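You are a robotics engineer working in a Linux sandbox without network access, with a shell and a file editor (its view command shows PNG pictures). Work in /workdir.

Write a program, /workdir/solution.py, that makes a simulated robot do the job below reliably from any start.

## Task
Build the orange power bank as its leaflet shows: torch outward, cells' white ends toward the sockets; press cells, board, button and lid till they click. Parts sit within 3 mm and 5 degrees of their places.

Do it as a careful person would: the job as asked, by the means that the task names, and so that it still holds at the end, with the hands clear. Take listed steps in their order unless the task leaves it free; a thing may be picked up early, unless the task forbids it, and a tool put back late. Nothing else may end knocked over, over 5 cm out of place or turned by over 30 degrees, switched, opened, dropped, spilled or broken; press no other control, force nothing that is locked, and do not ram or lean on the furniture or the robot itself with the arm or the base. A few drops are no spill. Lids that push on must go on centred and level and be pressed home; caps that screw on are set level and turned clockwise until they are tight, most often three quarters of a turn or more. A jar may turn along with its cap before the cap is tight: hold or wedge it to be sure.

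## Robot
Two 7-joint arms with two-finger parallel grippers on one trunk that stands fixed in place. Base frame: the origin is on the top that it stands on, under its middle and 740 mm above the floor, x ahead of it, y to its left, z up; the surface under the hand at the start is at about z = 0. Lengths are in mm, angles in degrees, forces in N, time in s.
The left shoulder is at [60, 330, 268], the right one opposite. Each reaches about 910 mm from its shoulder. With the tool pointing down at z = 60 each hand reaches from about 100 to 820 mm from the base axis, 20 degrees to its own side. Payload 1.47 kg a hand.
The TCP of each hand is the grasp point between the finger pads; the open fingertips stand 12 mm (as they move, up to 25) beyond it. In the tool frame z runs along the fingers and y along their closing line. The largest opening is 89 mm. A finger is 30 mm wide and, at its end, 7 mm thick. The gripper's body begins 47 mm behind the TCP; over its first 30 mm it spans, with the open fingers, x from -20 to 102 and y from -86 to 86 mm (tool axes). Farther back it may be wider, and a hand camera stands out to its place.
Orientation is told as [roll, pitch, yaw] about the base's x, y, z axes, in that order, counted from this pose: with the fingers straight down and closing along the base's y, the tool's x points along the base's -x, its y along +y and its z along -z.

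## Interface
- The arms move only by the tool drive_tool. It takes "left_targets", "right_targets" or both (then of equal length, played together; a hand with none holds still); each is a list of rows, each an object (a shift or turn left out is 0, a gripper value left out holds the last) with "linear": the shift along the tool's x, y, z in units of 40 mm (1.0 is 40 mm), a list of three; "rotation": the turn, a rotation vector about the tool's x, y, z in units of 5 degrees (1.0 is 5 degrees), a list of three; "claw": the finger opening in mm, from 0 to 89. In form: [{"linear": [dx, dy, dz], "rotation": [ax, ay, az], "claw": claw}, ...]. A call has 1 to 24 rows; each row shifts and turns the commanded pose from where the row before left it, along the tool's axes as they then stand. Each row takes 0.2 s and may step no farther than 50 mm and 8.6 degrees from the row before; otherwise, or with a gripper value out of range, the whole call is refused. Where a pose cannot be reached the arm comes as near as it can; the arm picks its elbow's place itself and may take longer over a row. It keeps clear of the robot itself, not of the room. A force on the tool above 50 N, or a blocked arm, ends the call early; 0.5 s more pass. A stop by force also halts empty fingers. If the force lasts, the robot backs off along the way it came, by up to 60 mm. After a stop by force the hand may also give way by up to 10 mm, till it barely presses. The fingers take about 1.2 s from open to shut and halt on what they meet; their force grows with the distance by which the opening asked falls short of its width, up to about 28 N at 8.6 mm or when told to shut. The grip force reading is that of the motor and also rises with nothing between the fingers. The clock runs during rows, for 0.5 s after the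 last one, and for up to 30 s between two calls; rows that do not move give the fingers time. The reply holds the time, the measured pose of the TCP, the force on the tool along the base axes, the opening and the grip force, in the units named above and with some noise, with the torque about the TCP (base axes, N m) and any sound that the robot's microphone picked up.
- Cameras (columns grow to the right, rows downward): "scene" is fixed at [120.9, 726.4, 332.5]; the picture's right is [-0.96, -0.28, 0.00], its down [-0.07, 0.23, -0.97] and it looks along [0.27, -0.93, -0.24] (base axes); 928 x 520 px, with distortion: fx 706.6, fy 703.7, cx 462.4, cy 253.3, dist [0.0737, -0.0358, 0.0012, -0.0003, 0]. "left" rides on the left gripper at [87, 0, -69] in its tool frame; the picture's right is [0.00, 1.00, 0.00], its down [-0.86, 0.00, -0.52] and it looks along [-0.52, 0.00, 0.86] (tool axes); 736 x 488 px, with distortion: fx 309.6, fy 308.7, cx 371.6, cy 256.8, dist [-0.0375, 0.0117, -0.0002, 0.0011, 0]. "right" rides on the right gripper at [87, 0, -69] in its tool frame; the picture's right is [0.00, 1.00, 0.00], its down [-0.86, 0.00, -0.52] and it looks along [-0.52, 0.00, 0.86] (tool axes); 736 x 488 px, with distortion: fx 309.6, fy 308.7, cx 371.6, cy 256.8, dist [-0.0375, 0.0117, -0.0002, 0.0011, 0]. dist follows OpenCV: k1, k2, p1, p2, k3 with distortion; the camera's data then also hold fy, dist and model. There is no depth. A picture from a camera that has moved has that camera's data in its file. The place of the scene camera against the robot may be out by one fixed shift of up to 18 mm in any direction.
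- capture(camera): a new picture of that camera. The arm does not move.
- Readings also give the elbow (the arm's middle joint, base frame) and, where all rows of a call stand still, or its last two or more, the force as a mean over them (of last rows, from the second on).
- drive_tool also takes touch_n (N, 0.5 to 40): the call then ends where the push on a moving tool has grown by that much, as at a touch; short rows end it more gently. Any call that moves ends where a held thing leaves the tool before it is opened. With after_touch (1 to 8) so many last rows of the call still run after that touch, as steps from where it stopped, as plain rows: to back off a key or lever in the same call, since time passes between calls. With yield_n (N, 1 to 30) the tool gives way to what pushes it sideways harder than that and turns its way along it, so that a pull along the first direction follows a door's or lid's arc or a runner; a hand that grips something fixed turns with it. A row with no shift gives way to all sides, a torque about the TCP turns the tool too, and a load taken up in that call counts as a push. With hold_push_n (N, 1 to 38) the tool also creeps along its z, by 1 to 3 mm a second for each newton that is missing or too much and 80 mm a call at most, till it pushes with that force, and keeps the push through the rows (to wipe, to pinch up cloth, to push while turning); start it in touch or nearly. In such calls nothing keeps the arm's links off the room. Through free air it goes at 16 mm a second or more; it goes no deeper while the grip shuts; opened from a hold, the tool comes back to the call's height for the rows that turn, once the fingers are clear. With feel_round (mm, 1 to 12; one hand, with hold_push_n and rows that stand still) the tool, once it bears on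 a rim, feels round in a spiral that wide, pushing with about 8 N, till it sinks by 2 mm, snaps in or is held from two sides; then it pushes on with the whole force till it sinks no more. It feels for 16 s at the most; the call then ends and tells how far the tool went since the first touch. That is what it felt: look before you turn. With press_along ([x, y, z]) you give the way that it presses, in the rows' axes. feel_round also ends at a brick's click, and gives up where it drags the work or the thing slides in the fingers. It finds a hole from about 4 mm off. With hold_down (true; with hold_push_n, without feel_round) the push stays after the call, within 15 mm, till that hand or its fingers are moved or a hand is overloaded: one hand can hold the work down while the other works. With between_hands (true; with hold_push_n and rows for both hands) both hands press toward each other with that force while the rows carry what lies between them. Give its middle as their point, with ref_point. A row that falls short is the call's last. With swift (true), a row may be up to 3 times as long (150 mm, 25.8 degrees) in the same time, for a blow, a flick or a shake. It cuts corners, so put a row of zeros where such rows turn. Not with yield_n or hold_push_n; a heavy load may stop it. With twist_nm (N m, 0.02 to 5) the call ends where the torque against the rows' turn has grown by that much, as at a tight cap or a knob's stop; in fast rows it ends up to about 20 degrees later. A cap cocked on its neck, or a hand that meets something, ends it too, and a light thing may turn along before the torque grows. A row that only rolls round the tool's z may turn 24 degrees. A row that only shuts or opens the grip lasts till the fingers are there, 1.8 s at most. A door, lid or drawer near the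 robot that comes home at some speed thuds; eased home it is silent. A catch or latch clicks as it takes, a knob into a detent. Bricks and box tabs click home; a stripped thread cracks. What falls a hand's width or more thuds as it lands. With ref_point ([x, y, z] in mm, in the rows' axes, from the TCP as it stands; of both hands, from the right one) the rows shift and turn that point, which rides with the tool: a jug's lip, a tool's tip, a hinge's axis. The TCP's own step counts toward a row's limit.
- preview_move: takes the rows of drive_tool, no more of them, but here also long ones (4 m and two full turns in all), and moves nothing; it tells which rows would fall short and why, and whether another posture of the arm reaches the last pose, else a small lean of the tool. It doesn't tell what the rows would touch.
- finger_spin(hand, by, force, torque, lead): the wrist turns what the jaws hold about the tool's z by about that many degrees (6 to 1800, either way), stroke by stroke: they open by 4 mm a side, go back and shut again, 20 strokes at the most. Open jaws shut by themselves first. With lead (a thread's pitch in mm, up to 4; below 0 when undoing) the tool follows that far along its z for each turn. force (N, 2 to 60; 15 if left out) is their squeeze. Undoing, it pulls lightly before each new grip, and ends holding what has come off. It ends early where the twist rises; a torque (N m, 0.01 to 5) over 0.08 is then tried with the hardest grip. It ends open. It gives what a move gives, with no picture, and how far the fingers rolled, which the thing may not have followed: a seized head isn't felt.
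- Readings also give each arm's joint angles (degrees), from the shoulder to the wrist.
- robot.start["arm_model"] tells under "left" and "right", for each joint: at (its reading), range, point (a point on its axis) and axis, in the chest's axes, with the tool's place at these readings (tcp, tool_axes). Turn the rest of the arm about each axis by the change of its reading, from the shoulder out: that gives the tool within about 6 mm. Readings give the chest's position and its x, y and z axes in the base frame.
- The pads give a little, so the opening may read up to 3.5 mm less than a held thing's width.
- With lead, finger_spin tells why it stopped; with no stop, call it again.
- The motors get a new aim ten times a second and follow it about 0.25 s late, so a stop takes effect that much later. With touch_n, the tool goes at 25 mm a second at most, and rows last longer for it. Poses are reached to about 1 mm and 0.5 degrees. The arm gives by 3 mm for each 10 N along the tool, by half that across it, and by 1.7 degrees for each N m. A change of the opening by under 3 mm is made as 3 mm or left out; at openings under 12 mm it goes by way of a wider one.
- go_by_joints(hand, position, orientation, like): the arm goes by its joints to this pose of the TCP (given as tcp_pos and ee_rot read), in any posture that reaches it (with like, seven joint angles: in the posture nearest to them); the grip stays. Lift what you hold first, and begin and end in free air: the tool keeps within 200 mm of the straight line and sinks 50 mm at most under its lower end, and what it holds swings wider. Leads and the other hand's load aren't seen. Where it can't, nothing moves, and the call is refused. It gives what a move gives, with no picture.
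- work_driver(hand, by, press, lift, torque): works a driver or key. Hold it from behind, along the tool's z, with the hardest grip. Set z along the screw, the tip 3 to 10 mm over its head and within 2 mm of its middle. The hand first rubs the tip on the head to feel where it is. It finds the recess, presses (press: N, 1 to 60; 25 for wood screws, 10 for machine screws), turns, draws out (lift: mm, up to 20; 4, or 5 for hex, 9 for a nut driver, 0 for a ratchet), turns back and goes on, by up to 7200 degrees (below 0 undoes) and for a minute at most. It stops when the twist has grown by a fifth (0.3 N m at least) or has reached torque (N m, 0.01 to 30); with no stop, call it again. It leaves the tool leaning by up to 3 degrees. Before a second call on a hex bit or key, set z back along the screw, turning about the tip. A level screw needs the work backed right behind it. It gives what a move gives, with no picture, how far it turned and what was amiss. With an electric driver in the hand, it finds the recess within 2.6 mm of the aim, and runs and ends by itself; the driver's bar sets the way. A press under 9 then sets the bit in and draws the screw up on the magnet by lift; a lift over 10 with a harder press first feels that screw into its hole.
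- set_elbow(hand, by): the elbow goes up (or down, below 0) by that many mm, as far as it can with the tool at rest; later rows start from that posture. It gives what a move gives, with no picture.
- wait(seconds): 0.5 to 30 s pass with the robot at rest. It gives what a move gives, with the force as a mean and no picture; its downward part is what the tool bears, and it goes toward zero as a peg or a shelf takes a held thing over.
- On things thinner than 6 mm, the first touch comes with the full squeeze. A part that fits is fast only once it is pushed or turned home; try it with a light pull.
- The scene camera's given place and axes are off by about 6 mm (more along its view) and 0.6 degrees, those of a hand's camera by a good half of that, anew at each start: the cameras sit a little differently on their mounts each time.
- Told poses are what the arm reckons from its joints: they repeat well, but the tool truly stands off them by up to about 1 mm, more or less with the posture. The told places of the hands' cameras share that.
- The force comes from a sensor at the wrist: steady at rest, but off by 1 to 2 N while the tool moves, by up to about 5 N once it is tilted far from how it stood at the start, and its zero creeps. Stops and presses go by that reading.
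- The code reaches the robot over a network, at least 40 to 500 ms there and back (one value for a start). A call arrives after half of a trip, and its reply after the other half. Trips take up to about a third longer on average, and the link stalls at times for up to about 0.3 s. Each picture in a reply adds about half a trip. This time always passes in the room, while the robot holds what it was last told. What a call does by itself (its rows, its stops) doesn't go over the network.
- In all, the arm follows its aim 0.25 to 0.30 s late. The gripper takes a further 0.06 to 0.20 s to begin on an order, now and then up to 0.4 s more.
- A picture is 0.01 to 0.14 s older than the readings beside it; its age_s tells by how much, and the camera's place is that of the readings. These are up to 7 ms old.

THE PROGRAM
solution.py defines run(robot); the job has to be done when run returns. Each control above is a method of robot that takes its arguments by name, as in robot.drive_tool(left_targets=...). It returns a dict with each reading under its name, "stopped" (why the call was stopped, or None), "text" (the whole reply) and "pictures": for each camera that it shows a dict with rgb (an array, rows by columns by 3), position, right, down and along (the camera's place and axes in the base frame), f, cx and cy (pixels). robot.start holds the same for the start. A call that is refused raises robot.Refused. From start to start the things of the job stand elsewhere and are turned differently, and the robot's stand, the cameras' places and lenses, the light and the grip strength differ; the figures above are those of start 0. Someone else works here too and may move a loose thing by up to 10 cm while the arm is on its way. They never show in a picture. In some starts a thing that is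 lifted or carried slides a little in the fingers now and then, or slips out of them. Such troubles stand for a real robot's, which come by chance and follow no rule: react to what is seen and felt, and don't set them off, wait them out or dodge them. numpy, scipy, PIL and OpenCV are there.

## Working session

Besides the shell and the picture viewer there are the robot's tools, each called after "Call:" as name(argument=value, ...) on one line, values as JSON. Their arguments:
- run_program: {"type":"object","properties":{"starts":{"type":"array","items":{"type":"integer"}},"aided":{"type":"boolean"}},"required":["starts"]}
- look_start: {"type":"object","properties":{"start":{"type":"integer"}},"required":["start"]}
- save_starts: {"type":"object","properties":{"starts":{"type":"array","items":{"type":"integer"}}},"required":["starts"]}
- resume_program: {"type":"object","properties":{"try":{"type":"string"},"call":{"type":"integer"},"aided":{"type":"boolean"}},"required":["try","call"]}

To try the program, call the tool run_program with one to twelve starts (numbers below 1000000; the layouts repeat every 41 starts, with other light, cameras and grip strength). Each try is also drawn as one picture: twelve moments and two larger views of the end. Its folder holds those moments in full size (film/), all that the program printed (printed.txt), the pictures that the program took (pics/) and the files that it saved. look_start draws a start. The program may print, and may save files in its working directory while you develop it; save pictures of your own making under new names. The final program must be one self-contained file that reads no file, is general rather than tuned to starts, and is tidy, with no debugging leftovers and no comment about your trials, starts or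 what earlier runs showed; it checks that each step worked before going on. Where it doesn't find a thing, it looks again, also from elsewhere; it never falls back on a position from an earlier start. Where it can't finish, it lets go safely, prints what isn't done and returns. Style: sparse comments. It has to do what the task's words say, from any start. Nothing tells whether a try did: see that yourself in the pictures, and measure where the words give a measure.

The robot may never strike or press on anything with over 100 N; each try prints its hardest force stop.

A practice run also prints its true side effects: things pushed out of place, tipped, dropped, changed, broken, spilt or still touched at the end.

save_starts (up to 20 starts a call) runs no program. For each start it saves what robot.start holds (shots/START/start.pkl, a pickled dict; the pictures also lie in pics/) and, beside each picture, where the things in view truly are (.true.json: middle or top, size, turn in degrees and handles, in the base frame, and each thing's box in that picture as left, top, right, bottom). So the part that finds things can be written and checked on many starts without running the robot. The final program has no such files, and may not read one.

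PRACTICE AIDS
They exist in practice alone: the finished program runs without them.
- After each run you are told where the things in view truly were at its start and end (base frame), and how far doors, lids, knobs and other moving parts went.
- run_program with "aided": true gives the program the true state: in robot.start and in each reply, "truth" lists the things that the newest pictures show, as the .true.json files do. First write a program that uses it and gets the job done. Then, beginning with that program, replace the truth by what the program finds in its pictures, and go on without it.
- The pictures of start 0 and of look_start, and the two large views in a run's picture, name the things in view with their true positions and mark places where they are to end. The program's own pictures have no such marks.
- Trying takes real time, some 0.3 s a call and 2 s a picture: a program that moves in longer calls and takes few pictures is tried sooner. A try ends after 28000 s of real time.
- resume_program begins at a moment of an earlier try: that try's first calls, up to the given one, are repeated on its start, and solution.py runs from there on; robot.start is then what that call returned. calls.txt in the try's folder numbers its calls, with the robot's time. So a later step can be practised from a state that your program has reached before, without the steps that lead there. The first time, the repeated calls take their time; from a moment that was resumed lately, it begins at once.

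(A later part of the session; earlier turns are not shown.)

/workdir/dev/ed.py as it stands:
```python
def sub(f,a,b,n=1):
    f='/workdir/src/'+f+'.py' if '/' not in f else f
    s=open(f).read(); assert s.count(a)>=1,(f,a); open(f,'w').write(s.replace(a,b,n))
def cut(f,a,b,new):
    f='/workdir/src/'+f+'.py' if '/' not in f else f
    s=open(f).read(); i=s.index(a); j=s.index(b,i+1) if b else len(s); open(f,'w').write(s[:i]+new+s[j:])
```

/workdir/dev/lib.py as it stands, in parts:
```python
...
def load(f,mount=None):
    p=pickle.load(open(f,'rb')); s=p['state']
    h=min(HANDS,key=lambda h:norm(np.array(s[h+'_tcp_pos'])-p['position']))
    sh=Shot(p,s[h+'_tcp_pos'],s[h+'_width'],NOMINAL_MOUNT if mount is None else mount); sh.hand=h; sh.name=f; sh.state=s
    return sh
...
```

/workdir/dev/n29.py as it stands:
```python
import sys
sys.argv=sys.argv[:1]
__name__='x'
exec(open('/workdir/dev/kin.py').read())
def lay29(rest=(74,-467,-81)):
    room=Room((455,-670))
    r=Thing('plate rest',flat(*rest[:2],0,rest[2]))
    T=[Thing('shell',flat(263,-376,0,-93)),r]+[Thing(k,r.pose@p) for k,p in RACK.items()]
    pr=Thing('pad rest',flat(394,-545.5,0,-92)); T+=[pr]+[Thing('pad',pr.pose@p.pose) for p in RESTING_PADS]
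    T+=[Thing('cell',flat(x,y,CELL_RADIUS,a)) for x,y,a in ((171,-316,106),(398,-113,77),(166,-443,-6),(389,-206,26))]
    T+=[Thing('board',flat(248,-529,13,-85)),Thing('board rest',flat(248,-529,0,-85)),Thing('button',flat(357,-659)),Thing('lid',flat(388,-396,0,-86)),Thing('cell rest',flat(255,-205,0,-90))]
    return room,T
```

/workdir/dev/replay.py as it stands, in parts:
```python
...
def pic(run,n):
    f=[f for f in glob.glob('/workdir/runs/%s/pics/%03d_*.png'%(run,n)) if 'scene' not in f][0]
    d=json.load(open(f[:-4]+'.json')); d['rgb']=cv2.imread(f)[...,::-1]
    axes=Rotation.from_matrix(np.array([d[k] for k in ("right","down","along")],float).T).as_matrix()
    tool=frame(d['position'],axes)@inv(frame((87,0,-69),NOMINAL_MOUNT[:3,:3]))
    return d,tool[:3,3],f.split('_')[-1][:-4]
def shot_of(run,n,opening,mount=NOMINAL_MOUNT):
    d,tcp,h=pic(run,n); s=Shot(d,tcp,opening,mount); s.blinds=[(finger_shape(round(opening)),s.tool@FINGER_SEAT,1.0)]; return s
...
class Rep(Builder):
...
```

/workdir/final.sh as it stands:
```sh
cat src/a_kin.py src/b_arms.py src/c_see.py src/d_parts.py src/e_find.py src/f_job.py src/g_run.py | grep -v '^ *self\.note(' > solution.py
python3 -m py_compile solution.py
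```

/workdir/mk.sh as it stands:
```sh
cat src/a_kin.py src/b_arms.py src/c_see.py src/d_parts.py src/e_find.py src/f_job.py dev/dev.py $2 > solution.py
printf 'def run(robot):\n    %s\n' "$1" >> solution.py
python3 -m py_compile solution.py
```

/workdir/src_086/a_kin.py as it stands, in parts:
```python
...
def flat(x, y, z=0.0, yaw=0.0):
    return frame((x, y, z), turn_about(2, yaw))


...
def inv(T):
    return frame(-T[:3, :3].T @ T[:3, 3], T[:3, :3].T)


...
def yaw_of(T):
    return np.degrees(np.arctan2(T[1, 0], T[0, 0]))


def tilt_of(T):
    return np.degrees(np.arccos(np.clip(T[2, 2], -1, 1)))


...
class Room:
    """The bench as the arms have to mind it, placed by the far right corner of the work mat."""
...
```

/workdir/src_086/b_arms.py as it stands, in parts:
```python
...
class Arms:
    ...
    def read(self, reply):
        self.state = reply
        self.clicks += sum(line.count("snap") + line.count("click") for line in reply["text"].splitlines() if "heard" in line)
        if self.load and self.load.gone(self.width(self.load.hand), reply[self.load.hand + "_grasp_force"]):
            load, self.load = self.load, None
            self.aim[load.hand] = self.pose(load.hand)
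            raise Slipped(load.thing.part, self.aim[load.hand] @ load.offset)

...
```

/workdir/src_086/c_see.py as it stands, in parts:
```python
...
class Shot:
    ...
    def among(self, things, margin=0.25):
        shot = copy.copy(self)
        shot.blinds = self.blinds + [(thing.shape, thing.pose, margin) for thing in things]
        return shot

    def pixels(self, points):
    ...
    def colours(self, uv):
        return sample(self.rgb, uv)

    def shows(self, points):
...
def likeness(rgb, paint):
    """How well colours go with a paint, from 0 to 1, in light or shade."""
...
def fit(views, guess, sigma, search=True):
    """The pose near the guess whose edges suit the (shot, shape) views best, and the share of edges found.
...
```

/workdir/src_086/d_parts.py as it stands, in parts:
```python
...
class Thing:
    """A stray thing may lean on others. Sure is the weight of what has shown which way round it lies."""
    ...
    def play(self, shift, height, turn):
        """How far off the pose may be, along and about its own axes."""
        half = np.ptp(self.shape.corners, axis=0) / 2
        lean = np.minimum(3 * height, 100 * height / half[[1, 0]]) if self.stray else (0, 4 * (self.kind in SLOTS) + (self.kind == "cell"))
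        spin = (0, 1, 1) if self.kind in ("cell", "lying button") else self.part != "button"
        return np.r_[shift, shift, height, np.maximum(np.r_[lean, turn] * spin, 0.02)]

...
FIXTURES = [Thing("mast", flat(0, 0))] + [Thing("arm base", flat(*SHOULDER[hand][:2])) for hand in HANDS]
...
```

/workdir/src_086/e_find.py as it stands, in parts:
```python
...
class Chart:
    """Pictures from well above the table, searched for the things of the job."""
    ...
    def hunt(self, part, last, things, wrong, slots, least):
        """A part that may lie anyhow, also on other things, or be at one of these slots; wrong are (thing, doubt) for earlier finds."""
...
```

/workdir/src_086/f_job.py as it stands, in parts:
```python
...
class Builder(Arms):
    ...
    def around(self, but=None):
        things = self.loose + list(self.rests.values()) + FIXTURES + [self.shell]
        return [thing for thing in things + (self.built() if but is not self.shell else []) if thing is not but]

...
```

```bash
cd /workdir; cat src/e_find.py; sed -n 225,290p runs/086_start296/calls.txt
```

```text
# ---------------------------------------------------------------- finding

def level_grid(z, x, y, step):
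    return np.stack(np.meshgrid(np.arange(*x, step), np.arange(*y, step), [z], indexing="ij"), -1)[:, :, 0]


def beneath(thing, points, margin):
    """Whether points lie straight over or under a thing, grown by the margin."""
    points = apply(inv(thing.pose), np.asarray(points) * [1, 1, 0] - 20 * UP)
    return thing.shape.hides(1e5 * thing.pose[2, :3], points, margin)


def contrast(a, b, paint):
    return ramp(norm(a - b) / (np.minimum(a, b).mean(-1) + 40), *((0.05, 0.14) if paint == "foam" else (0.12, 0.3)))


def on_plane(shot, z, x, y, step):
    """Points of a level grid and the colours seen there."""
    points = level_grid(z, x, y, step)
    seen = shot.shows(points.reshape(-1, 3)).reshape(points.shape[:2])
    return points, shot.colours(shot.pixels(points)) * seen[..., None]


def evenly_lit(shot):
    """A copy of the picture, scaled by how bright the mat shows in it."""
    shot, colours = copy.copy(shot), shot.rgb[::4, ::4]
    mat = colours[likeness(colours, "mat") > 0.8]
    if len(mat) > 300:
        shot.rgb = shot.rgb * np.float32(90 / np.median(mat.mean(1)))
    return shot


def mat_corner(shots):
    """The far right corner of the work mat."""
    mat = 0
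    for shot in shots:
        points, colours = on_plane(shot, 0, (100, 640), (-1000, 100), 3)
        mat = np.maximum(mat, likeness(colours, "mat"))
    labels, _ = ndimage.label(ndimage.binary_opening(mat > 0.5, iterations=2))
    found = points[(labels > 0) & (np.bincount(labels.ravel())[labels] > 600)]
    if not len(found):
        raise Missing("the work mat is not to be seen")
    return np.percentile(found[:, 0], 99.5), np.percentile(found[:, 1], 0.3)


PATCHES = {
    "shell": [("orange", (-84, 84, 12), (-17, 17, 3), 7)],
    "lid": [("orange", (-84, 40, 8), (-17, 17, 3), 15), ("black", (60.5, 65.5, 2), (-2.5, 2.5, 2), 15)],
    "torch plate": [("chalk", (0, 0, 1), (-16, 16, 4), z) for z in (14, 18)],
    "contact plate": [("blue", (0, 0, 1), (-16, 16, 4), z) for z in (14, 18)],
    "socket plate": [("soot", (0, 0, 1), (-16, 16, 4), z) for z in (14, 18)],
    "cell": [("green", (-27, 16, 6), (-4, 4, 2), 3), ("white", (25, 29, 2), (-4, 4, 2), 3)],
    "board": [("red", (-13, -3, 2), (-16, -7, 2), 1.5), ("red", (-3, -3, 1), (-16, 16, 4), 1.5), ("grey", (4, 11, 2), (-9, 9, 2), 8)],
    "button": [("yellow", (-3, 3, 2), (-3, 3, 2), z) for z in (4, 11)],
    "pad": [("foam", (-26, 26, 4), (-14, 14, 3), 3)],
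    "lying torch plate": [("chalk", (-7, 7, 3), (s * 9, s * 17, 2), 2.5) for s in SIDES] + [("yellow", (1.5, 4.5, 2), (-1.5, 1.5, 2), 2.5)],
    "prone torch plate": [("chalk", (-7, 7, 3), (-17, 17, 7), 2.5)],
    "lying contact plate": [("blue", (-8, -5, 2), (-17, 17, 5), 2.5), ("blue", (-1, 7, 3), (-3, 3, 2), 2.5)],
    "lying socket plate": [("soot", (x, x, 1), (-17, 17, 5), 2.5) for x in (-8, -5, 7.5)],
    "prone board": [("red", (-11, 13, 5), (-16, 16, 5), 8.2)],
    "lying button": [("yellow", (-4, 4, 3), (-3, 3, 2), 8)],
    "cell rest": [("white", (-22, 22, 3), (-65, 65, 5), 4)],
    "pad rest": [("grey", (-28, 28, 4), (-45, 45, 6), 8)],
}


class Pattern:
    """What a thing, with others on it, shows from above: painted spots, and spots astride its outline."""

    def __init__(self, things):
        self.spots, self.paints = np.zeros((0, 3)), np.zeros(0, str)
        for thing in things:
            bare = ~beneath(thing, self.spots, 1.0)
            rows = [(paint, (x, y, z)) for paint, xs, ys, z in PATCHES[thing.kind] for x in np.linspace(*xs) for y in np.linspace(*ys)]
            self.spots = np.vstack([self.spots[bare], apply(thing.pose, [p for _, p in rows])])
            self.paints = np.r_[self.paints[bare], [paint for paint, _ in rows]]
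        counts = np.array([np.sum(self.paints == paint) for paint in self.paints])
        self.weights = counts ** -0.6 / np.sum(counts ** -0.6)
        self.paint = PATCHES[things[0].kind][0][0]
        corners = apply(things[0].pose, things[0].shape.corners)
        low, high = corners.min(0), corners.max(0)
        self.half, middle = (high - low)[:2] / 2, (high + low)[:2] / 2
        ways = [(u, s) for s in SIDES for u in (-0.7, -0.25, 0.25, 0.7)]
        ways = np.array(ways + [way[::-1] for way in ways])
        outward = np.where(np.abs(ways) == 1, ways, 0)
        edge = middle + ways * self.half
        self.top = np.median(self.spots[self.paints == self.paint, 2])
        self.hub_paint = self.paints[np.argmin(norm(self.spots[:, :2] - middle))]
        self.hub_top = np.median(self.spots[self.paints == self.hub_paint, 2])
        self.rim = np.vstack([np.c_[edge + outward * out, np.full(len(edge), z)]
                              for out, z in ((-np.minimum(3, self.half), self.top), (4, high[2]), (4, low[2]))])

    def painted(self, colours):
        """How well each spot's colour goes with its paint."""
        out = np.zeros(colours.shape[:-1])
        for paint in set(self.paints):
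            out[..., self.paints == paint] = likeness(colours[..., self.paints == paint, :], paint)
        return out

    def match(self, shots, pose):
        points = apply(pose, self.spots)
        weights = np.array([self.weights * shot.shows(points) for shot in shots])
        painted = self.painted(np.array([shot.colours(shot.pixels(points)[None])[0] for shot in shots]))
        return (weights * painted).sum() / (weights.sum() + 0.03)


def lens_glow(shots, pose):
    """How yellow the torch plate's outer face shows where its lens belongs."""
    spots = apply(pose, [(-1.6, y, z) for y in (-2, 2) for z in (12, 15)])
    colours = [shot.colours(shot.pixels(spots)[None])[0].mean(0) for shot in shots if apply(inv(pose), shot.camera[:3, 3])[0] < -20]
    return max([((r + g) / 2 - b) / (r + g + b + 30) for r, g, b in colours], default=0.05)


class Chart:
    """Pictures from well above the table, searched for the things of the job."""

    def __init__(self, shots, room):
        self.shots, self.room = [evenly_lit(shot) for shot in shots], room
        self.x, self.y = (-20, room.front + 25), (room.wall + 3, room.left)
        self.open, self.grounds = [], []
        for shot in self.shots:
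            self.open.append(ndimage.binary_erosion(on_plane(shot, 10, self.x, self.y, 5)[1].any(2), iterations=2, border_value=1))
            small = cv2.resize(np.minimum(shot.rgb, 255).astype(np.uint8), None, fx=0.25, fy=0.25, interpolation=cv2.INTER_AREA)
            self.grounds.append(cv2.resize(cv2.medianBlur(small, 41), tuple(shot.size.tolist())).astype(np.float32))

    def views(self, points):
        """For each picture: the points' colours, the ground's colours there, and how much they count."""
        i, j = (np.clip(np.rint((points[..., k] - span[0]) / 5), 0, self.open[0].shape[k] - 1).astype(int) for k, span in enumerate((self.x, self.y)))
        for shot, clear, ground in zip(self.shots, self.open, self.grounds):
            uv = shot.pixels(points).astype(np.float32)
            yield shot.colours(uv), sample(ground, uv), clear[i, j] * (350 / norm(points - shot.camera[:3, 3])) ** 4

    def shade(self, pose):
        points = apply(pose, level_grid(0, (-18, 19), (-3, 4), 3))
        sums = np.sum([((colours.mean(-1) * weight).sum(), weight.sum()) for colours, _, weight in self.views(points)], 0)
        return sums[0] / (sums[1] + 1e-3)

    def gap(self):
        """The middle of the largest patch of the table that no picture shows well, if there is one."""
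        points = level_grid(10, (70, self.room.front), self.room.mat_right + np.array([-20, 640]), 10)
        blank = sum(weight for _, _, weight in self.views(points)) < 0.25
        for thing in FIXTURES:
            blank &= norm(points[..., :2] - thing.pose[:2, 3]) > 110
        depth = ndimage.distance_transform_edt(blank)
        return points[np.unravel_index(np.argmax(depth), depth.shape)][:2] if depth.max() > 2 else None

    def in_reach(self, points):
        """Whether points are clear of the wall, of the next bench's things and of the robot's feet, which all have dark edges."""
        clear = [norm(points[..., :2] - thing.pose[:2, 3]) > 78 for thing in FIXTURES]
        return np.all(clear + [points[..., 1] > self.room.wall + 16, points[..., 1] < self.room.left - 25], 0)

    def seeds(self, pattern, step):
        points = level_grid(pattern.hub_top, self.x, self.y, step)
        votes, total = 0, 1e-3
        for colours, ground, weight in self.views(points):
            votes = votes + weight * likeness(colours, pattern.hub_paint) * contrast(colours, ground, pattern.hub_paint)
            total = total + weight
        near = ndimage.binary_dilation(votes / total > 0.45, iterations=1 + int(0.5 * pattern.half.min() / step))
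        return points[near & self.in_reach(points)]

    def scores(self, pattern, places):
        """How well a pattern goes with the pictures at each (x, y, yaw)."""
        n = len(pattern.spots)
        points = np.vstack([pattern.spots, pattern.rim]) @ np.swapaxes(turn_about(2, places[:, 2]), 1, 2) + (places * [1, 1, 0])[:, None]
        sums = np.zeros((4, len(places)))
        for colours, _, weight in self.views(points.astype(np.float32)):
            painted = pattern.painted(colours[:, :n])
            inner, *outer = np.split(colours[:, n:], 3, 1)
            edged = np.maximum(*(contrast(inner, o, pattern.paint) for o in outer)) * np.maximum(likeness(inner, pattern.paint), 0.5)
            w, v = weight[:, :n] * pattern.weights, np.min(np.split(weight[:, n:], 3, 1), 0) / edged.shape[1]
            sums += [(w * painted).sum(1), w.sum(1), (v * edged).sum(1), v.sum(1)]
        return sums[0] / (sums[1] + 0.03) * sums[2] / (sums[3] + 0.03)

    def candidates(self, pattern, count, others, supports=None, near=None):
        """The best few poses for a pattern, apart from each other and from other things, with their scores."""
        def remoteness(places):
            return 0 if near is None else np.minimum(norm(places[:, :2] - near), 250) / 1200

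        step = np.clip(pattern.half.min() / 3.5, 2, 6)
        turn = min(45, np.degrees(2 * step / pattern.half.max()))
        seeds = self.seeds(pattern, step)
        for thing in others:
            seeds = seeds[~beneath(thing, seeds, 0.5 * pattern.half.min() + 2)]
        if supports:
            seeds = seeds[np.any([beneath(thing, seeds, pattern.half.max()) for thing in supports], 0)]
        places = np.array([(x, y, yaw) for x, y, _ in seeds for yaw in np.arange(0, 360, turn)]).reshape(-1, 3)
        scores = np.concatenate([self.scores(pattern, places[i:i + 4000]) for i in range(0, len(places), 4000)] + [[]]) - remoteness(places)
        nearby = np.array(list(itertools.product((0, -1, 1, -2, 2), repeat=3))) * [step, step, turn] / 4
        found = []
        while len(found) < count and len(scores) and scores.max() > 0.2:
            tries = places[np.argmax(scores)] + nearby
            finer = self.scores(pattern, tries) - remoteness(tries)
            x, y, yaw = tries[np.argmax(finer)]
            found.append((finer.max(), flat(x, y, 0, yaw)))
            inside = np.abs(apply(inv(found[-1][1]), places * [1, 1, 0])[:, :2])
            scores[(inside < pattern.half + max(0.7 * pattern.half.min(), 6)).all(1)] = 0
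        return found

    def measure(self, kind, guess, cover=(), doubt=3):
        sigma = (doubt, doubt, 0.25 if kind == "cell" else 0.1, 0.02, 0.02, {"button": 0.02, "cell": 4}.get(kind, doubt))
        blinds = [Thing(thing.kind, guess @ thing.pose) for thing in cover]
        return fit([(shot.among(blinds), SHAPES[kind]) for shot in self.shots], guess, sigma)

    def find(self, kind, stance, others, count=1, cover=(), least=0.42):
        """Up to so many things of a kind that stand in this way; cover gives parts that stand on or by it."""
        pattern = Pattern([Thing(kind, stance)] + [Thing(thing.kind, stance @ thing.pose) for thing in cover])
        found = []
        for score, place in self.candidates(pattern, count + 1, others) if count else ():
            guesses = [place @ stance @ turn for turn in [np.eye(4)] + MISTAKES.get(kind, [])]
            pose, share = max((self.measure(kind, guess, cover) for guess in guesses), key=lambda f: f[1])
            self.note("find", kind, score, share, pose)
            if min(score, share) > least:
                found.append((score + share, Thing(kind, pose)))
        return [thing for _, thing in sorted(found, key=lambda f: -f[0])[:count]]

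    def confirm(self, kind, guess):
        """The thing, if it is about there."""
        pose, share = self.measure(kind, guess)
        score = self.scores(Pattern([Thing(kind, flat(0, 0, pose[2, 3]))]), np.array([[*pose[:2, 3], yaw_of(pose)]]))[0]
        self.note("confirm", kind, score, share, pose)
        return [Thing(kind, pose)] if score > 0.3 and share > 0.35 else []

    def follow(self, thing):
        """The pose of a rest that may have been pushed a little."""
        cover = RESTING_PADS if thing.kind == "pad rest" else ()
        fits = [self.measure(thing.kind, thing.pose, cover)]
        if fits[0][1] < 0.6:
            fits += [self.measure(thing.kind, thing.pose @ flat(x, y), cover, 6) for x, y in itertools.product((0, -14, 14, -28, 28), repeat=2)]
        pose, share = max(fits, key=lambda f: f[1])
        self.note("confirm", thing.kind, fits[0][1], share, pose)
        return pose if share > 0.6 else thing.pose

    def settle(self, thing, others):
        """Fits a guessed thing to the pictures and tells how well it suits them."""
        views = [(shot, thing.shape) for shot in self.shots]
        for shift in (3, 1.5):
            thing.pose, share = fit(views, thing.pose, thing.play(shift, shift if thing.stray else 0.3, 1.3 * shift))
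        pattern = Pattern([Thing(thing.kind, np.eye(4))])
        free = np.all([t.shape.distance(apply(inv(t.pose) @ thing.pose, pattern.spots)) > -0.5 for t in others], 0)
        return share * pattern.match(self.shots, thing.pose) * free.mean()

    def hunt(self, part, last, things, wrong, slots, least):
        """A part that may lie anyhow, also on other things, or be at one of these slots; wrong are (thing, doubt) for earlier finds."""
        def rated(thing, bonus=0.0):
            merit = self.settle(thing, things)
            doubt = sum(weight for t, weight in wrong if t.kind == thing.kind and norm((thing.pose - t.pose)[:2, 3]) < 8)
            doubt += 0.2 * (thing.pose[0, 3] > self.room.front) + norm((thing.pose - last)[:2, 3]) / 2500
            known = any(t.part == part and norm((thing.pose - t.pose)[:3, 3] / [9, 9, 2]) < 1 for t in things)
            self.note("hunt", thing.kind, bonus, merit, thing.pose)
            return [(merit + bonus - doubt, merit, thing)] * int(merit > least and not known and self.in_reach(thing.pose[:3, 3]))

        guesses, alike = [], FIXTURES + [thing for thing in things if thing.part == part]
        count = 3 + min(sum(t.part == part for t, _ in wrong), 4)
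        for kind in [part] + [kind for kind in FALLEN if FALLEN[kind].part == part and kind in PATCHES]:
            stances = [(z, flat(0, 0, z + RESTING.get(kind, 0))) for z in ((0, 4, 12) if kind in SLOTS else (0, 6, 12, 20))]
            for z, stance in stances + [(0, ON_END)] * (kind in SLOTS):
                pattern = Pattern([Thing(kind, stance)])
                found = self.candidates(pattern, count, alike if z else FIXTURES + things, things if z > 4 else None, last[:2, 3])
                for score, place in found:
                    turned = kind in SLOTS and place[:2, 0] @ last[:2, 0] < 0
                    guesses.append((score, Thing(kind, place @ flat(0, 0, 0, 180 * turned) @ stance, kind not in SLOTS or z > 4)))
        found = [f for pose in slots for y in (-4, 4) for f in rated(Thing(part, pose @ flat(0, y), part not in SLOTS), 0.12)]
        found += [f for _, thing in sorted(guesses, key=lambda guess: -guess[0])[:4 * count] for f in rated(thing)]
        for _, merit, thing in sorted(found, key=lambda f: -f[0])[:1]:
            if merit < 0.7 and thing.kind not in SLOTS:
                found += [f for pose in leanings(thing) for f in rated(Thing(thing.kind, pose, True), -0.04)]
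            for yaw in range(0, 180, 30) if part == "button" else ():
                found += rated(Thing("lying button", flat(*thing.grounded(thing.pose)[:3, 3], yaw), True))
        return [Thing(thing.kind, thing.grounded(thing.pose), True) for _, _, thing in sorted(found, key=lambda f: -f[0])[:1]]


def leanings(thing):
    """Poses in which a thing leans steeply, with its top about where it is now."""
    top = np.array([0, 0, thing.shape.corners[:, 2].max()])
    for axis, side in itertools.product((0,) if thing.kind == "lid" else (1,) if thing.part in ("cell", "button") else (0, 1), SIDES):
        pose = flat(*apply(thing.pose, top), yaw_of(thing.pose)) @ frame(rot=turn_about(axis, 28 * side)) @ frame(-top)
        yield raised(pose, max(0, -apply(pose, thing.shape.corners)[:, 2].min()))


def find_shell(chart, last, fitted):
    """The shell, or None. A fit at the place where it was last seen counts as a find like any other."""
    found = chart.find("shell", flat(0, 0), FIXTURES, cover=fitted, least=0.6 - 0.025 * len(fitted))
    fits = [chart.measure("shell", thing.pose, fitted) for thing in found + ([last] if last else [])]
    pose, share = max(fits, key=lambda f: f[1], default=(None, 0))
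    return Thing("shell", pose) if found or share > 0.75 else None


def find_as_laid_out(chart, shell, wanted, rests):
    """The loose parts among those wanted. Brings the rests, kept by their kind, up to date."""
    loose = chart.find("lid", flat(0, 0), FIXTURES + [shell], wanted["lid"], least=0.5)

    def taken(*kinds):
        return FIXTURES + [shell] + loose + [rests[kind] for kind in kinds if kind in rests]

    rests.update((thing.kind, thing) for thing in chart.find("cell rest", flat(0, 0), taken(), least=0.7))
    loose += chart.find("cell", flat(0, 0, CELL_RADIUS + 1), taken(), wanted["cell"])
    plates = [kind for kind in RACK if wanted[kind]]
    for kind in [kind for kind in ("contact plate", "socket plate") if kind in plates][:1]:
        beside = [Thing(k, inv(RACK[kind]) @ RACK[k]) for k in plates if k != kind]
        for plate in chart.find(kind, flat(0, 0, 4), taken(), cover=beside):
            turned = not beside and "plate rest" in rests and rests["plate rest"].pose[:2, 0] @ plate.pose[:2, 0] < 0
            rests["plate rest"] = Thing("plate rest", plate.pose @ flat(0, 0, 0, 180 * turned) @ inv(RACK[kind]))
    for kind in plates if "plate rest" in rests else ():
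        loose += chart.confirm(kind, rests["plate rest"].pose @ RACK[kind])
    for board in chart.find("board", flat(0, 0, 13), taken("plate rest"), wanted["board"]):
        rests["board rest"] = Thing("board rest", board.pose @ flat(-0.8, 0, -13))
        loose.append(board)
    loose += chart.find("button", flat(0, 0), taken("plate rest"), wanted["button"])
    for rest in chart.find("pad rest", flat(0, 0), taken("plate rest", "cell rest", "board rest"), min(wanted["pad"], 1), RESTING_PADS, 0.52):
        rests["pad rest"] = rest
        for pad in (rest.pose @ pad.pose for pad in RESTING_PADS):
            if chart.shade(raised(pad, 3)) < 0.89 * chart.shade(raised(rest.pose, 3)):
                loose.append(Thing("pad", chart.measure("pad", pad)[0]))
    return loose
225 399.4 s go_by_joints
226 400.5 s wait
227 400.6 s capture
228 402.6 s go_by_joints
229 403.7 s wait
230 403.8 s capture
231 406.9 s go_by_joints
232 409.8 s go_by_joints
233 410.9 s wait
234 411.1 s capture
235 414.2 s go_by_joints
236 415.1 s go_by_joints
237 416.2 s wait
238 416.3 s capture
239 448.8 s go_by_joints
240 451.3 s go_by_joints
241 452.4 s wait
242 452.5 s capture
243 454.5 s go_by_joints
244 455.6 s wait
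245 455.7 s capture
246 457.7 s go_by_joints
247 458.8 s wait
248 458.9 s capture
249 462.1 s go_by_joints
250 464.9 s go_by_joints
251 466.0 s wait
252 466.2 s capture
253 469.4 s go_by_joints
254 470.5 s wait
255 470.6 s capture
256 502.1 s go_by_joints
257 503.3 s wait
258 503.4 s capture
259 506.2 s go_by_joints
260 508.6 s go_by_joints
261 509.8 s wait
262 509.9 s capture
263 511.8 s go_by_joints
264 512.9 s wait
265 513.0 s capture
266 515.6 s go_by_joints
267 516.7 s wait
268 516.8 s capture
269 520.7 s go_by_joints
270 523.5 s go_by_joints
271 524.7 s wait
272 524.8 s capture
273 556.9 s drive_tool
274 558.8 s go_by_joints
275 559.0 s preview_move
276 560.1 s go_by_joints
277 561.3 s wait
278 561.4 s capture
279 562.7 s go_by_joints
280 563.8 s go_by_joints
281 564.9 s wait
282 565.0 s capture
283 566.3 s go_by_joints
284 567.4 s wait
285 567.5 s capture
286 568.9 s drive_tool
287 571.2 s drive_tool
288 572.9 s drive_tool
289 574.0 s drive_tool
290 575.6 s drive_tool
```

```bash
cd /workdir; sed -n 286,310p runs/086_start296/calls.txt; ls runs/086_start296/pics | tr '\n' ' '; cat > /tmp/r6.py <<'E'
exec(open('/workdir/dev/replay.py').read())
del Thing.among
run='086_start296'
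M,c,shell,loose,rests=pickle.load(open('/tmp/s296.pkl','rb'))
print(shell[:3,3],yaw_of(shell))
for k,p,s in loose: print(k,p[:3,3],yaw_of(p),tilt_of(p),s)
ims=[]
for n in (180,183,241,245,248,319):
    d,tcp,h=pic(run,n); print(n,h,tcp,d['along'])
    s=shot_of(run,n,30,M['left'])
    uv=s.pixels(np.array([[155,-89,13.]]))[0].astype(int)
    im=cv2.copyMakeBorder(d['rgb'][...,::-1].copy(),100,100,100,100,cv2.BORDER_CONSTANT)
    r=50 if n<200 else 100
    ims.append(cv2.resize(im[uv[1]+100-r:uv[1]+100+r,uv[0]+100-r:uv[0]+100+r],(500,500),interpolation=cv2.INTER_CUBIC))
cv2.imwrite('/tmp/a.png',np.vstack([np.hstack(ims[:3]),np.hstack(ims[3:])]))
E
python3 /tmp/r6.py
```

```text
286 568.9 s drive_tool
287 571.2 s drive_tool
288 572.9 s drive_tool
289 574.0 s drive_tool
290 575.6 s drive_tool
291 577.3 s drive_tool
292 578.6 s drive_tool
293 583.0 s go_by_joints
294 584.8 s drive_tool
295 585.9 s wait
296 586.0 s capture
297 588.1 s go_by_joints
298 589.2 s wait
299 589.3 s capture
300 591.4 s go_by_joints
301 592.6 s wait
302 592.7 s capture
303 595.8 s go_by_joints
304 598.7 s go_by_joints
305 599.8 s wait
306 599.9 s capture
307 603.1 s go_by_joints
308 604.0 s go_by_joints
309 605.1 s wait
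310 605.2 s capture
000_left.json 000_left.png 000_right.json 000_right.png 000_scene.json 000_scene.png 002_left.json 002_left.png 004_right.json 004_right.png 012_left.json 012_left.png 016_left.json 016_left.png 019_left.json 019_left.png 023_left.json 023_left.png 028_left.json 028_left.png 033_left.json 033_left.png 040_left.json 040_left.png 044_left.json 044_left.png 067_left.json 067_left.png 074_left.json 074_left.png 078_left.json 078_left.png 090_left.json 090_left.png 093_left.json 093_left.png 098_left.json 098_left.png 106_left.json 106_left.png 113_left.json 113_left.png 118_left.json 118_left.png 121_left.json 121_left.png 133_left.json 133_left.png 136_left.json 136_left.png 141_left.json 141_left.png 149_left.json 149_left.png 158_left.json 158_left.png 162_left.json 162_left.png 165_left.json 165_left.png 180_left.json 180_left.png 183_left.json 183_left.png 187_left.json 187_left.png 191_left.json 191_left.png 196_left.json 196_left.png 201_left.json 201_left.png 204_left.json 204_left.png 207_left.json 207_left.png 212_left.json 212_left.png 215_left.json 215_left.png 219_left.json 219_left.png 223_left.json 223_left.png 226_left.json 226_left.png 229_left.json 229_left.png 234_left.json 234_left.png 241_left.json 241_left.png 245_left.json 245_left.png 248_left.json 248_left.png 261_left.json 261_left.png 264_left.json 264_left.png 267_left.json 267_left.png 272_left.json 272_left.png 276_left.json 276_left.png 281_left.json 281_left.png 284_left.json 284_left.png 287_left.json 287_left.png 291_left.json 291_left.png 294_left.json 294_left.png 298_left.json 298_left.png 302_left.json 302_left.png 305_left.json 305_left.png 308_left.json 308_left.png 312_left.json 312_left.png 319_left.json 319_left.png 323_left.json 323_left.png 326_left.json 326_left.png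 337_left.json 337_left.png 341_left.json 341_left.png 344_left.json 344_left.png 348_left.json 348_left.png 352_left.json 352_left.png 357_left.json 357_left.png 360_left.json 360_left.png 363_left.json 363_left.png 367_left.json 367_left.png 370_left.json 370_left.png 374_left.json 374_left.png 378_left.json 378_left.png 381_left.json 381_left.png 384_left.json 384_left.png 388_left.json 388_left.png 395_left.json 395_left.png 399_left.json 399_left.png 402_left.json 402_left.png 413_left.json 413_left.png 416_left.json 416_left.png 419_left.json 419_left.png 424_left.json 424_left.png 427_left.json 427_left.png 430_left.json 430_left.png 435_left.json 435_left.png 438_left.json 438_left.png 441_left.json 441_left.png 445_left.json 445_left.png 450_left.json 450_left.png 453_left.json 453_left.png 456_left.json 456_left.png 460_left.json 460_left.png 463_left.json 463_left.png 467_left.json 467_left.png 471_left.json 471_left.png 474_left.json 474_left.png 477_left.json 477_left.png 481_left.json 481_left.png 486_left.json 486_left.png 489_left.json 489_left.png 492_left.json 492_left.png 496_left.json 496_left.png 499_left.json 499_left.png 504_left.json 504_left.png 507_left.json 507_left.png 510_left.json 510_left.png 514_left.json 514_left.png 517_left.json 517_left.png 522_left.json 522_left.png 525_left.json 525_left.png 528_left.json 528_left.png 532_left.json 532_left.png 535_left.json 535_left.png 539_left.json 539_left.png 543_left.json 543_left.png 546_left.json 546_left.png 550_left.json 550_left.png 553_left.json 553_left.png 557_left.json 557_left.png 560_left.json 560_left.png 563_left.json 563_left.png 568_left.json 568_left.png 571_left.json 571_left.png 575_left.json 575_left.png 578_left.json 578_left.png 581_left.json 581_left.png 585_left.json 585_left.png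 589_left.json 589_left.png 594_left.json 594_left.png 597_left.json 597_left.png 600_left.json 600_left.png 604_left.json 604_left.png 608_left.json 608_left.png 612_left.json 612_left.png 615_left.json 615_left.png 618_left.json 618_left.png 623_left.json 623_left.png 627_left.json 627_left.png 631_left.json 631_left.png 634_left.json 634_left.png 637_left.json 637_left.png 641_left.json 641_left.png 645_left.json 645_left.png 650_left.json 650_left.png 653_left.json 653_left.png 656_left.json 656_left.png 660_left.json 660_left.png 664_left.json 664_left.png 667_left.json 667_left.png 671_left.json 671_left.png 674_left.json 674_left.png 677_left.json 677_left.png 681_left.json 681_left.png 690_left.json 690_left.png 694_left.json 694_left.png 697_left.json 697_left.png [ 221.9 -102.     0. ] 152.22620329984974
lid [ 389.6 -118.9   -0.1] -93.7047285291653 0.001279050948439678 False
cell [289.8 147.8   9.3] -151.74238949682783 0.002181179799854682 False
cell [384.2  81.9   9.5] 22.32491498697319 0.0006265954084509233 False
cell [120.5 113.    9.5] 7.993098615000887 0.0006632062905935242 False
cell [219.2  60.   10.4] -75.20869023236703 0.0020859442735345645 False
board [ 259.5 -243.2   12.8] -73.80304589268286 0.00024225516918235623 False
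button [285.3 -66.   -0. ] 18.785485075070696 0.00011032856702789272 False
pad [ 428.9 -298.2   13. ] 93.97329446357402 0.0012157898603012184 False
pad [ 367.3 -302.    13. ] 93.98558179005076 0.0015924981897637662 False
180 left [ 183.8 -126.3  118.1] [0.0542, 0.0018, -0.9985]
183 left [184.1  -6.5 117.9] [0.0556, -0.0003, -0.9984]
241 left [105.9 -24.2  78.5] [-0.5381, 0.0503, -0.8413]
245 left [  89.5 -106.4   78.6] [-0.5384, 0.0503, -0.8412]
248 left [152.3 -76.   78.4] [-0.5383, 0.0505, -0.8412]
319 left [112.7 -21.9  78.5] [-0.5024, 0.0432, -0.8635]
```

View /tmp/a.png

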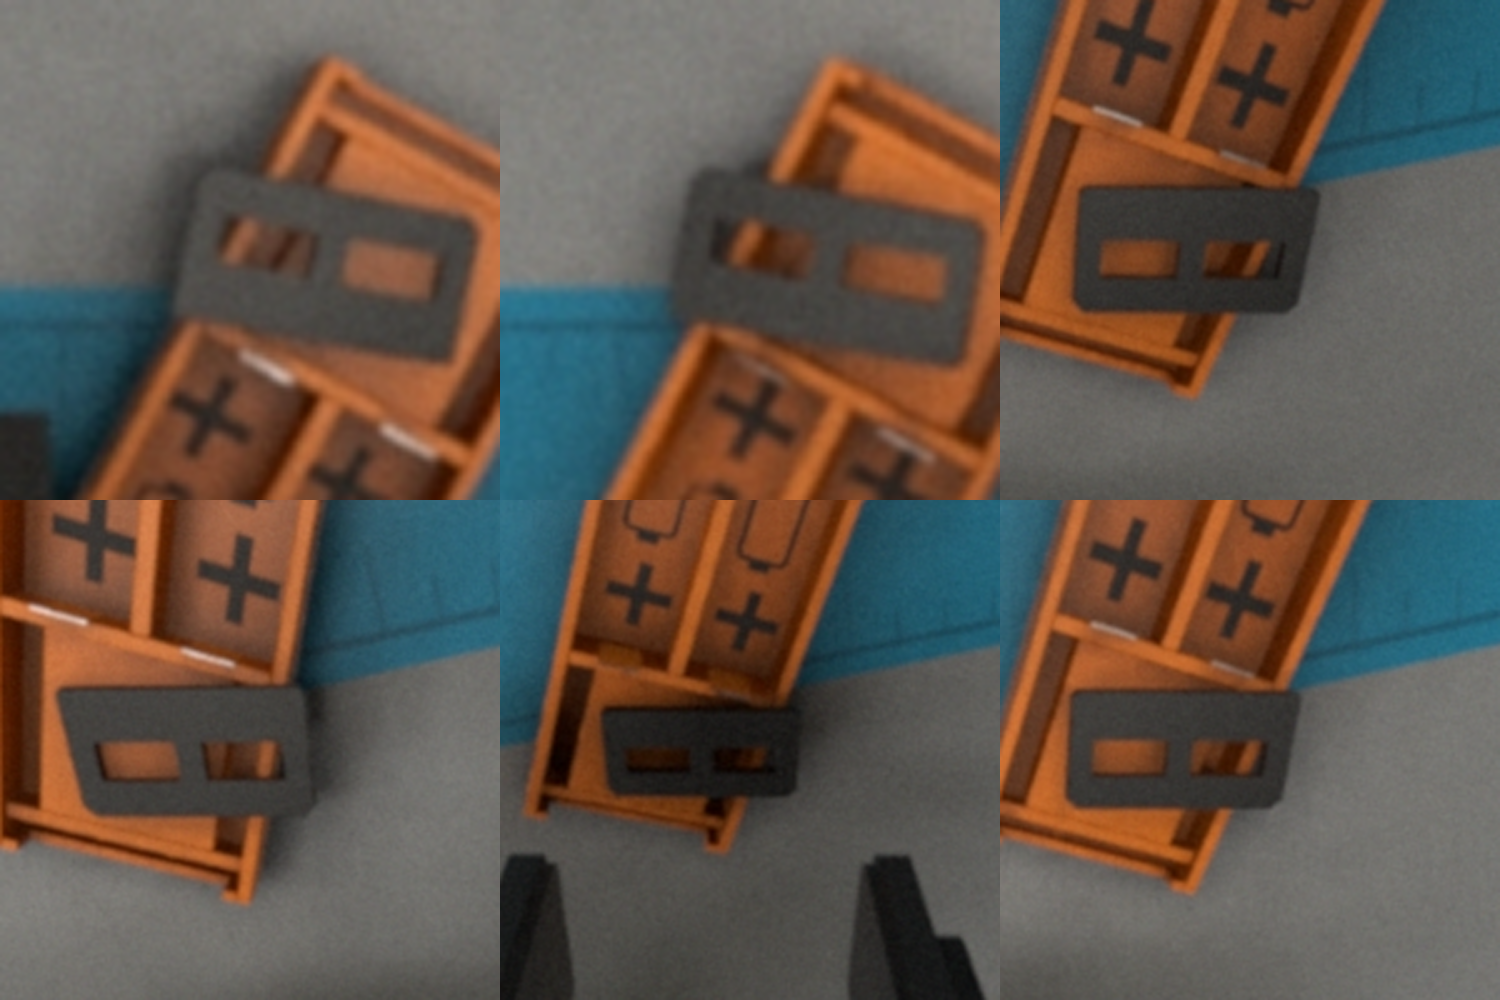

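```bash
cd /workdir; grep -n "TONES" -A14 src/c_see.py | sed -n 1,45p; cat > /tmp/r7.py <<'E'
exec(open('/workdir/dev/replay.py').read())
del Thing.among
run='086_start296'
M,c,shell,loose,rests=pickle.load(open('/tmp/s296.pkl','rb'))
B=Rep(); B.mount=M; B.room=Room(c); B.shell=Thing('shell',shell); B.loose=[Thing(*l) for l in loose]; B.rests={k:Thing(k,p) for k,p in rests.items()}
for i in range(2): B.fitted.append(Thing(*B.todo.pop(0)))
ns=(180,183,187,191,196,201,204,207,212,215,219,223,226,229,234)
shots=[shot_of(run,n,0,M['left']).among(FIXTURES,2.) for n in ns]; C=Chart(shots,B.room)
for n,s in zip(ns,C.shots):
    p=np.array([[161,-89,13.]])
    if s.shows(p)[0]: print(n,s.colours(s.pixels(p)[None])[0], likeness(s.colours(s.pixels(p)[None])[0],'soot'))
import time;t=time.time()
th=C.hunt('socket plate',flat(150,-80,20,152),B.around(),[],[],0.14)[0]
print(time.time()-t,th.kind,th.pose[:3,3],yaw_of(th.pose),tilt_of(th.pose))
shots=[shot_of(run,n,52.5,M['left']).among(B.around(th)) for n in (241,245,248)]
pose,share=fit([(s,th.shape) for s in shots],th.pose,th.play(3,2,3)); print(pose[:3,3],yaw_of(pose),tilt_of(pose),pose[:3,2],share)
print(inv(B.shell.pose)@pose)
print(np.round(inv(pose)@shots[-1].tool,2))
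pickle.dump((th.pose,pose),open('/tmp/t296.pkl','wb'))
E
python3 /tmp/r7.py
```

```text
142:TONES = {"chalk": (75, 110, 900, 999), "foam": (45, 60, 100, 125), "soot": (-9, 0, 55, 75)}  # greys, where the mat shows 90
143-
144-
145-def ramp(value, low, high):
146-    return np.clip((value - low) / (high - low), 0, 1)
147-
148-
149-def likeness(rgb, paint):
150-    """How well colours go with a paint, from 0 to 1, in light or shade."""
151-    r, g, b = np.moveaxis(rgb, -1, 0)
152-    total = r + g + b + 30
153-    u, v = (r - g) / total, ((r + g) / 2 - b) / total
154-    chroma = np.hypot(u, v)
155-    if paint in HUES:
156-        hue, spread = HUES[paint]
--
160:    if paint in TONES:
161:        return ramp(chroma, 0.16, 0.09) * np.interp(rgb.mean(-1), TONES[paint], (0, 1, 1, 0))
162-    return ramp(chroma, 0.16, 0.09) if paint in ("white", "grey") else np.ones_like(total)
163-
164-
165-def visible_edges(shot, shape, pose):
166-    """The edge points in view: their indices, pixels, outward normals and whether they are on the outline."""
167-    eye = apply(inv(pose), shot.camera[:3, 3])
168-    sight = unit(eye - shape.points)
169-    facing = (shape.faces * sight[:, None]).sum(2)
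170-    rim = facing.min(1) <= 0
171-    index = np.flatnonzero((facing.max(1) > 0) & (rim | ~shape.smooth) & (np.abs((sight * shape.tangents).sum(1)) < 0.95))
172-    index = index[~shape.hides(eye, shape.points[index])]
173-    index = index[shot.shows(apply(pose, shape.points[index]))]
174-    points = shape.points[index]
175-    side = unit(np.cross(sight[index], shape.tangents[index]))
180 [[84.  81.7 78.4]] [0.]
183 [[65.6 64.  60.8]] [0.6]
187 [[58.4 54.4 52.1]] [1.]
191 [[59.4 55.5 54.6]] [0.9]
201 [[84.5 81.1 78.6]] [0.]
204 [[66.1 64.  60.4]] [0.6]
207 [[56.9 55.5 52.1]] [1.]
212 [[55.7 53.4 50.5]] [1.]
219 [[35.4 34.1 30.9]] [1.]
223 [[53.2 49.  47.4]] [1.]
226 [[40.1 40.3 37.4]] [1.]
229 [[66.1 65.6 60.6]] [0.5]
   hunt socket plate 0.00 0.13 [  64.6 -463.6    3.9] yaw 91 tilt 1
   hunt socket plate 0.00 0.12 [  62.4 -468.2   -0.1] yaw 91 tilt 1
   hunt socket plate 0.00 0.03 [  99.8 -468.6   -0. ] yaw 88 tilt 2
   hunt socket plate 0.00 0.00 [122.1 105.7   1.2] yaw 98 tilt 0
   hunt socket plate 0.00 0.06 [  92.9 -463.5    3.9] yaw 90 tilt 2
   hunt socket plate 0.00 0.02 [ 134.9 -475.2    4.1] yaw -121 tilt 7Traceback (most recent call last):
  File "/tmp/r7.py", line 13, in <module>
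    th=C.hunt('socket plate',flat(150,-80,20,152),B.around(),[],[],0.14)[0]
       ~~~~~~~~~~~~~~~~~~~~~~~~~~~~~~~~~~~~~~~~~~~~~~~~~~~~~~~~~~~~~~~~~^^^
IndexError: list index out of range
```

```bash
cd /workdir; cat > /tmp/e1.py <<'E'
exec(open('/workdir/dev/ed.py').read())
sub('c_see','''TONES = {"chalk": (75, 110, 900, 999), "foam": (45, 60, 100, 125), "soot": (-9, 0, 55, 75)}  # greys, where the mat shows 90''',
'''TONES = {"chalk": (75, 110, 900, 999), "foam": (45, 60, 100, 125),  # greys, where the mat shows 90
         "soot": (-9, 0, 55, 75), "shiny soot": (-9, 0, 72, 102)}''')
sub('e_find','''"lying socket plate": [("soot",''','''"lying socket plate": [("shiny soot",''')
E
python3 /tmp/e1.py; cat dev/n29.py | head -20; sh mk.sh 'attempt(Dev(robot))' ; sed -i 's/^ns=(180,183,187,191,196,.*$/ns=(180,183,187,191,196)/' /tmp/r7.py; python3 /tmp/r7.py; sh final.sh
```

```text
import sys
sys.argv=sys.argv[:1]
__name__='x'
exec(open('/workdir/dev/kin.py').read())
def lay29(rest=(74,-467,-81)):
    room=Room((455,-670))
    r=Thing('plate rest',flat(*rest[:2],0,rest[2]))
    T=[Thing('shell',flat(263,-376,0,-93)),r]+[Thing(k,r.pose@p) for k,p in RACK.items()]
    pr=Thing('pad rest',flat(394,-545.5,0,-92)); T+=[pr]+[Thing('pad',pr.pose@p.pose) for p in RESTING_PADS]
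    T+=[Thing('cell',flat(x,y,CELL_RADIUS,a)) for x,y,a in ((171,-316,106),(398,-113,77),(166,-443,-6),(389,-206,26))]
    T+=[Thing('board',flat(248,-529,13,-85)),Thing('board rest',flat(248,-529,0,-85)),Thing('button',flat(357,-659)),Thing('lid',flat(388,-396,0,-86)),Thing('cell rest',flat(255,-205,0,-90))]
    return room,T
180 [[84.  81.7 78.4]] [0.]
183 [[65.6 64.  60.8]] [0.6]
187 [[58.4 54.4 52.1]] [1.]
191 [[59.4 55.5 54.6]] [0.9]
   hunt lying socket plate 0.00 0.64 [156.7 -79.2   9.9] yaw 169 tilt 5
   hunt lying socket plate 0.00 0.64 [156.7 -79.2   9.9] yaw 169 tilt 5
   hunt lying socket plate 0.00 0.64 [156.7 -79.2   9.9] yaw 169 tilt 5
   hunt socket plate 0.00 0.00 [121.8 106.3   0.5] yaw 98 tilt 15
   hunt socket plate 0.00 0.18 [  68.5 -463.7    4. ] yaw 91 tilt 2
   hunt socket plate 0.00 0.00 [114.2 102.6   3.6] yaw 99 tilt 2
   hunt socket plate 0.00 0.09 [121.2  96.4  10.7] yaw 98 tilt 8
   hunt socket plate 0.00 0.16 [  73.3 -468.2   -0. ] yaw 90 tilt 2
   hunt socket plate 0.00 0.04 [ 101.1 -469.1   -0. ] yaw 87 tilt 1
   hunt socket plate 0.00 0.09 [  95.5 -464.7    4. ] yaw 84 tilt 2
   hunt lying socket plate 0.00 0.09 [ 64.1 249.   19.6] yaw 75 tilt 8
   hunt socket plate 0.00 0.06 [ 464.1 -338.3   20.6] yaw 84 tilt 90
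   hunt lying socket plate -0.04 0.64 [156.7 -79.2   9.9] yaw 169 tilt 5
   hunt lying socket plate -0.04 0.64 [156.7 -79.2   9.9] yaw 169 tilt 5
   hunt lying socket plate -0.04 0.64 [156.7 -79.2   9.9] yaw 169 tilt 5
   hunt lying socket plate -0.04 0.64 [156.7 -79.2   9.9] yaw 169 tilt 5
20.88769555091858 lying socket plate [156.7 -79.2   9.9] 168.78402611154726 4.847350974162073
[156.8 -79.   10.3] 168.62018603047764 4.175040406019967 [0.  0.1 1. ] 0.8600269801272183
[[ 1.  -0.3  0.  68.4]
 [ 0.3  1.  -0.1 10. ]
 [ 0.   0.1  1.  10.3]
 [ 0.   0.   0.   1. ]]
[[-1.  -0.   0.   5.1]
 [-0.   1.  -0.   2.9]
 [-0.  -0.  -1.  68. ]
 [ 0.   0.   0.   1. ]]
```

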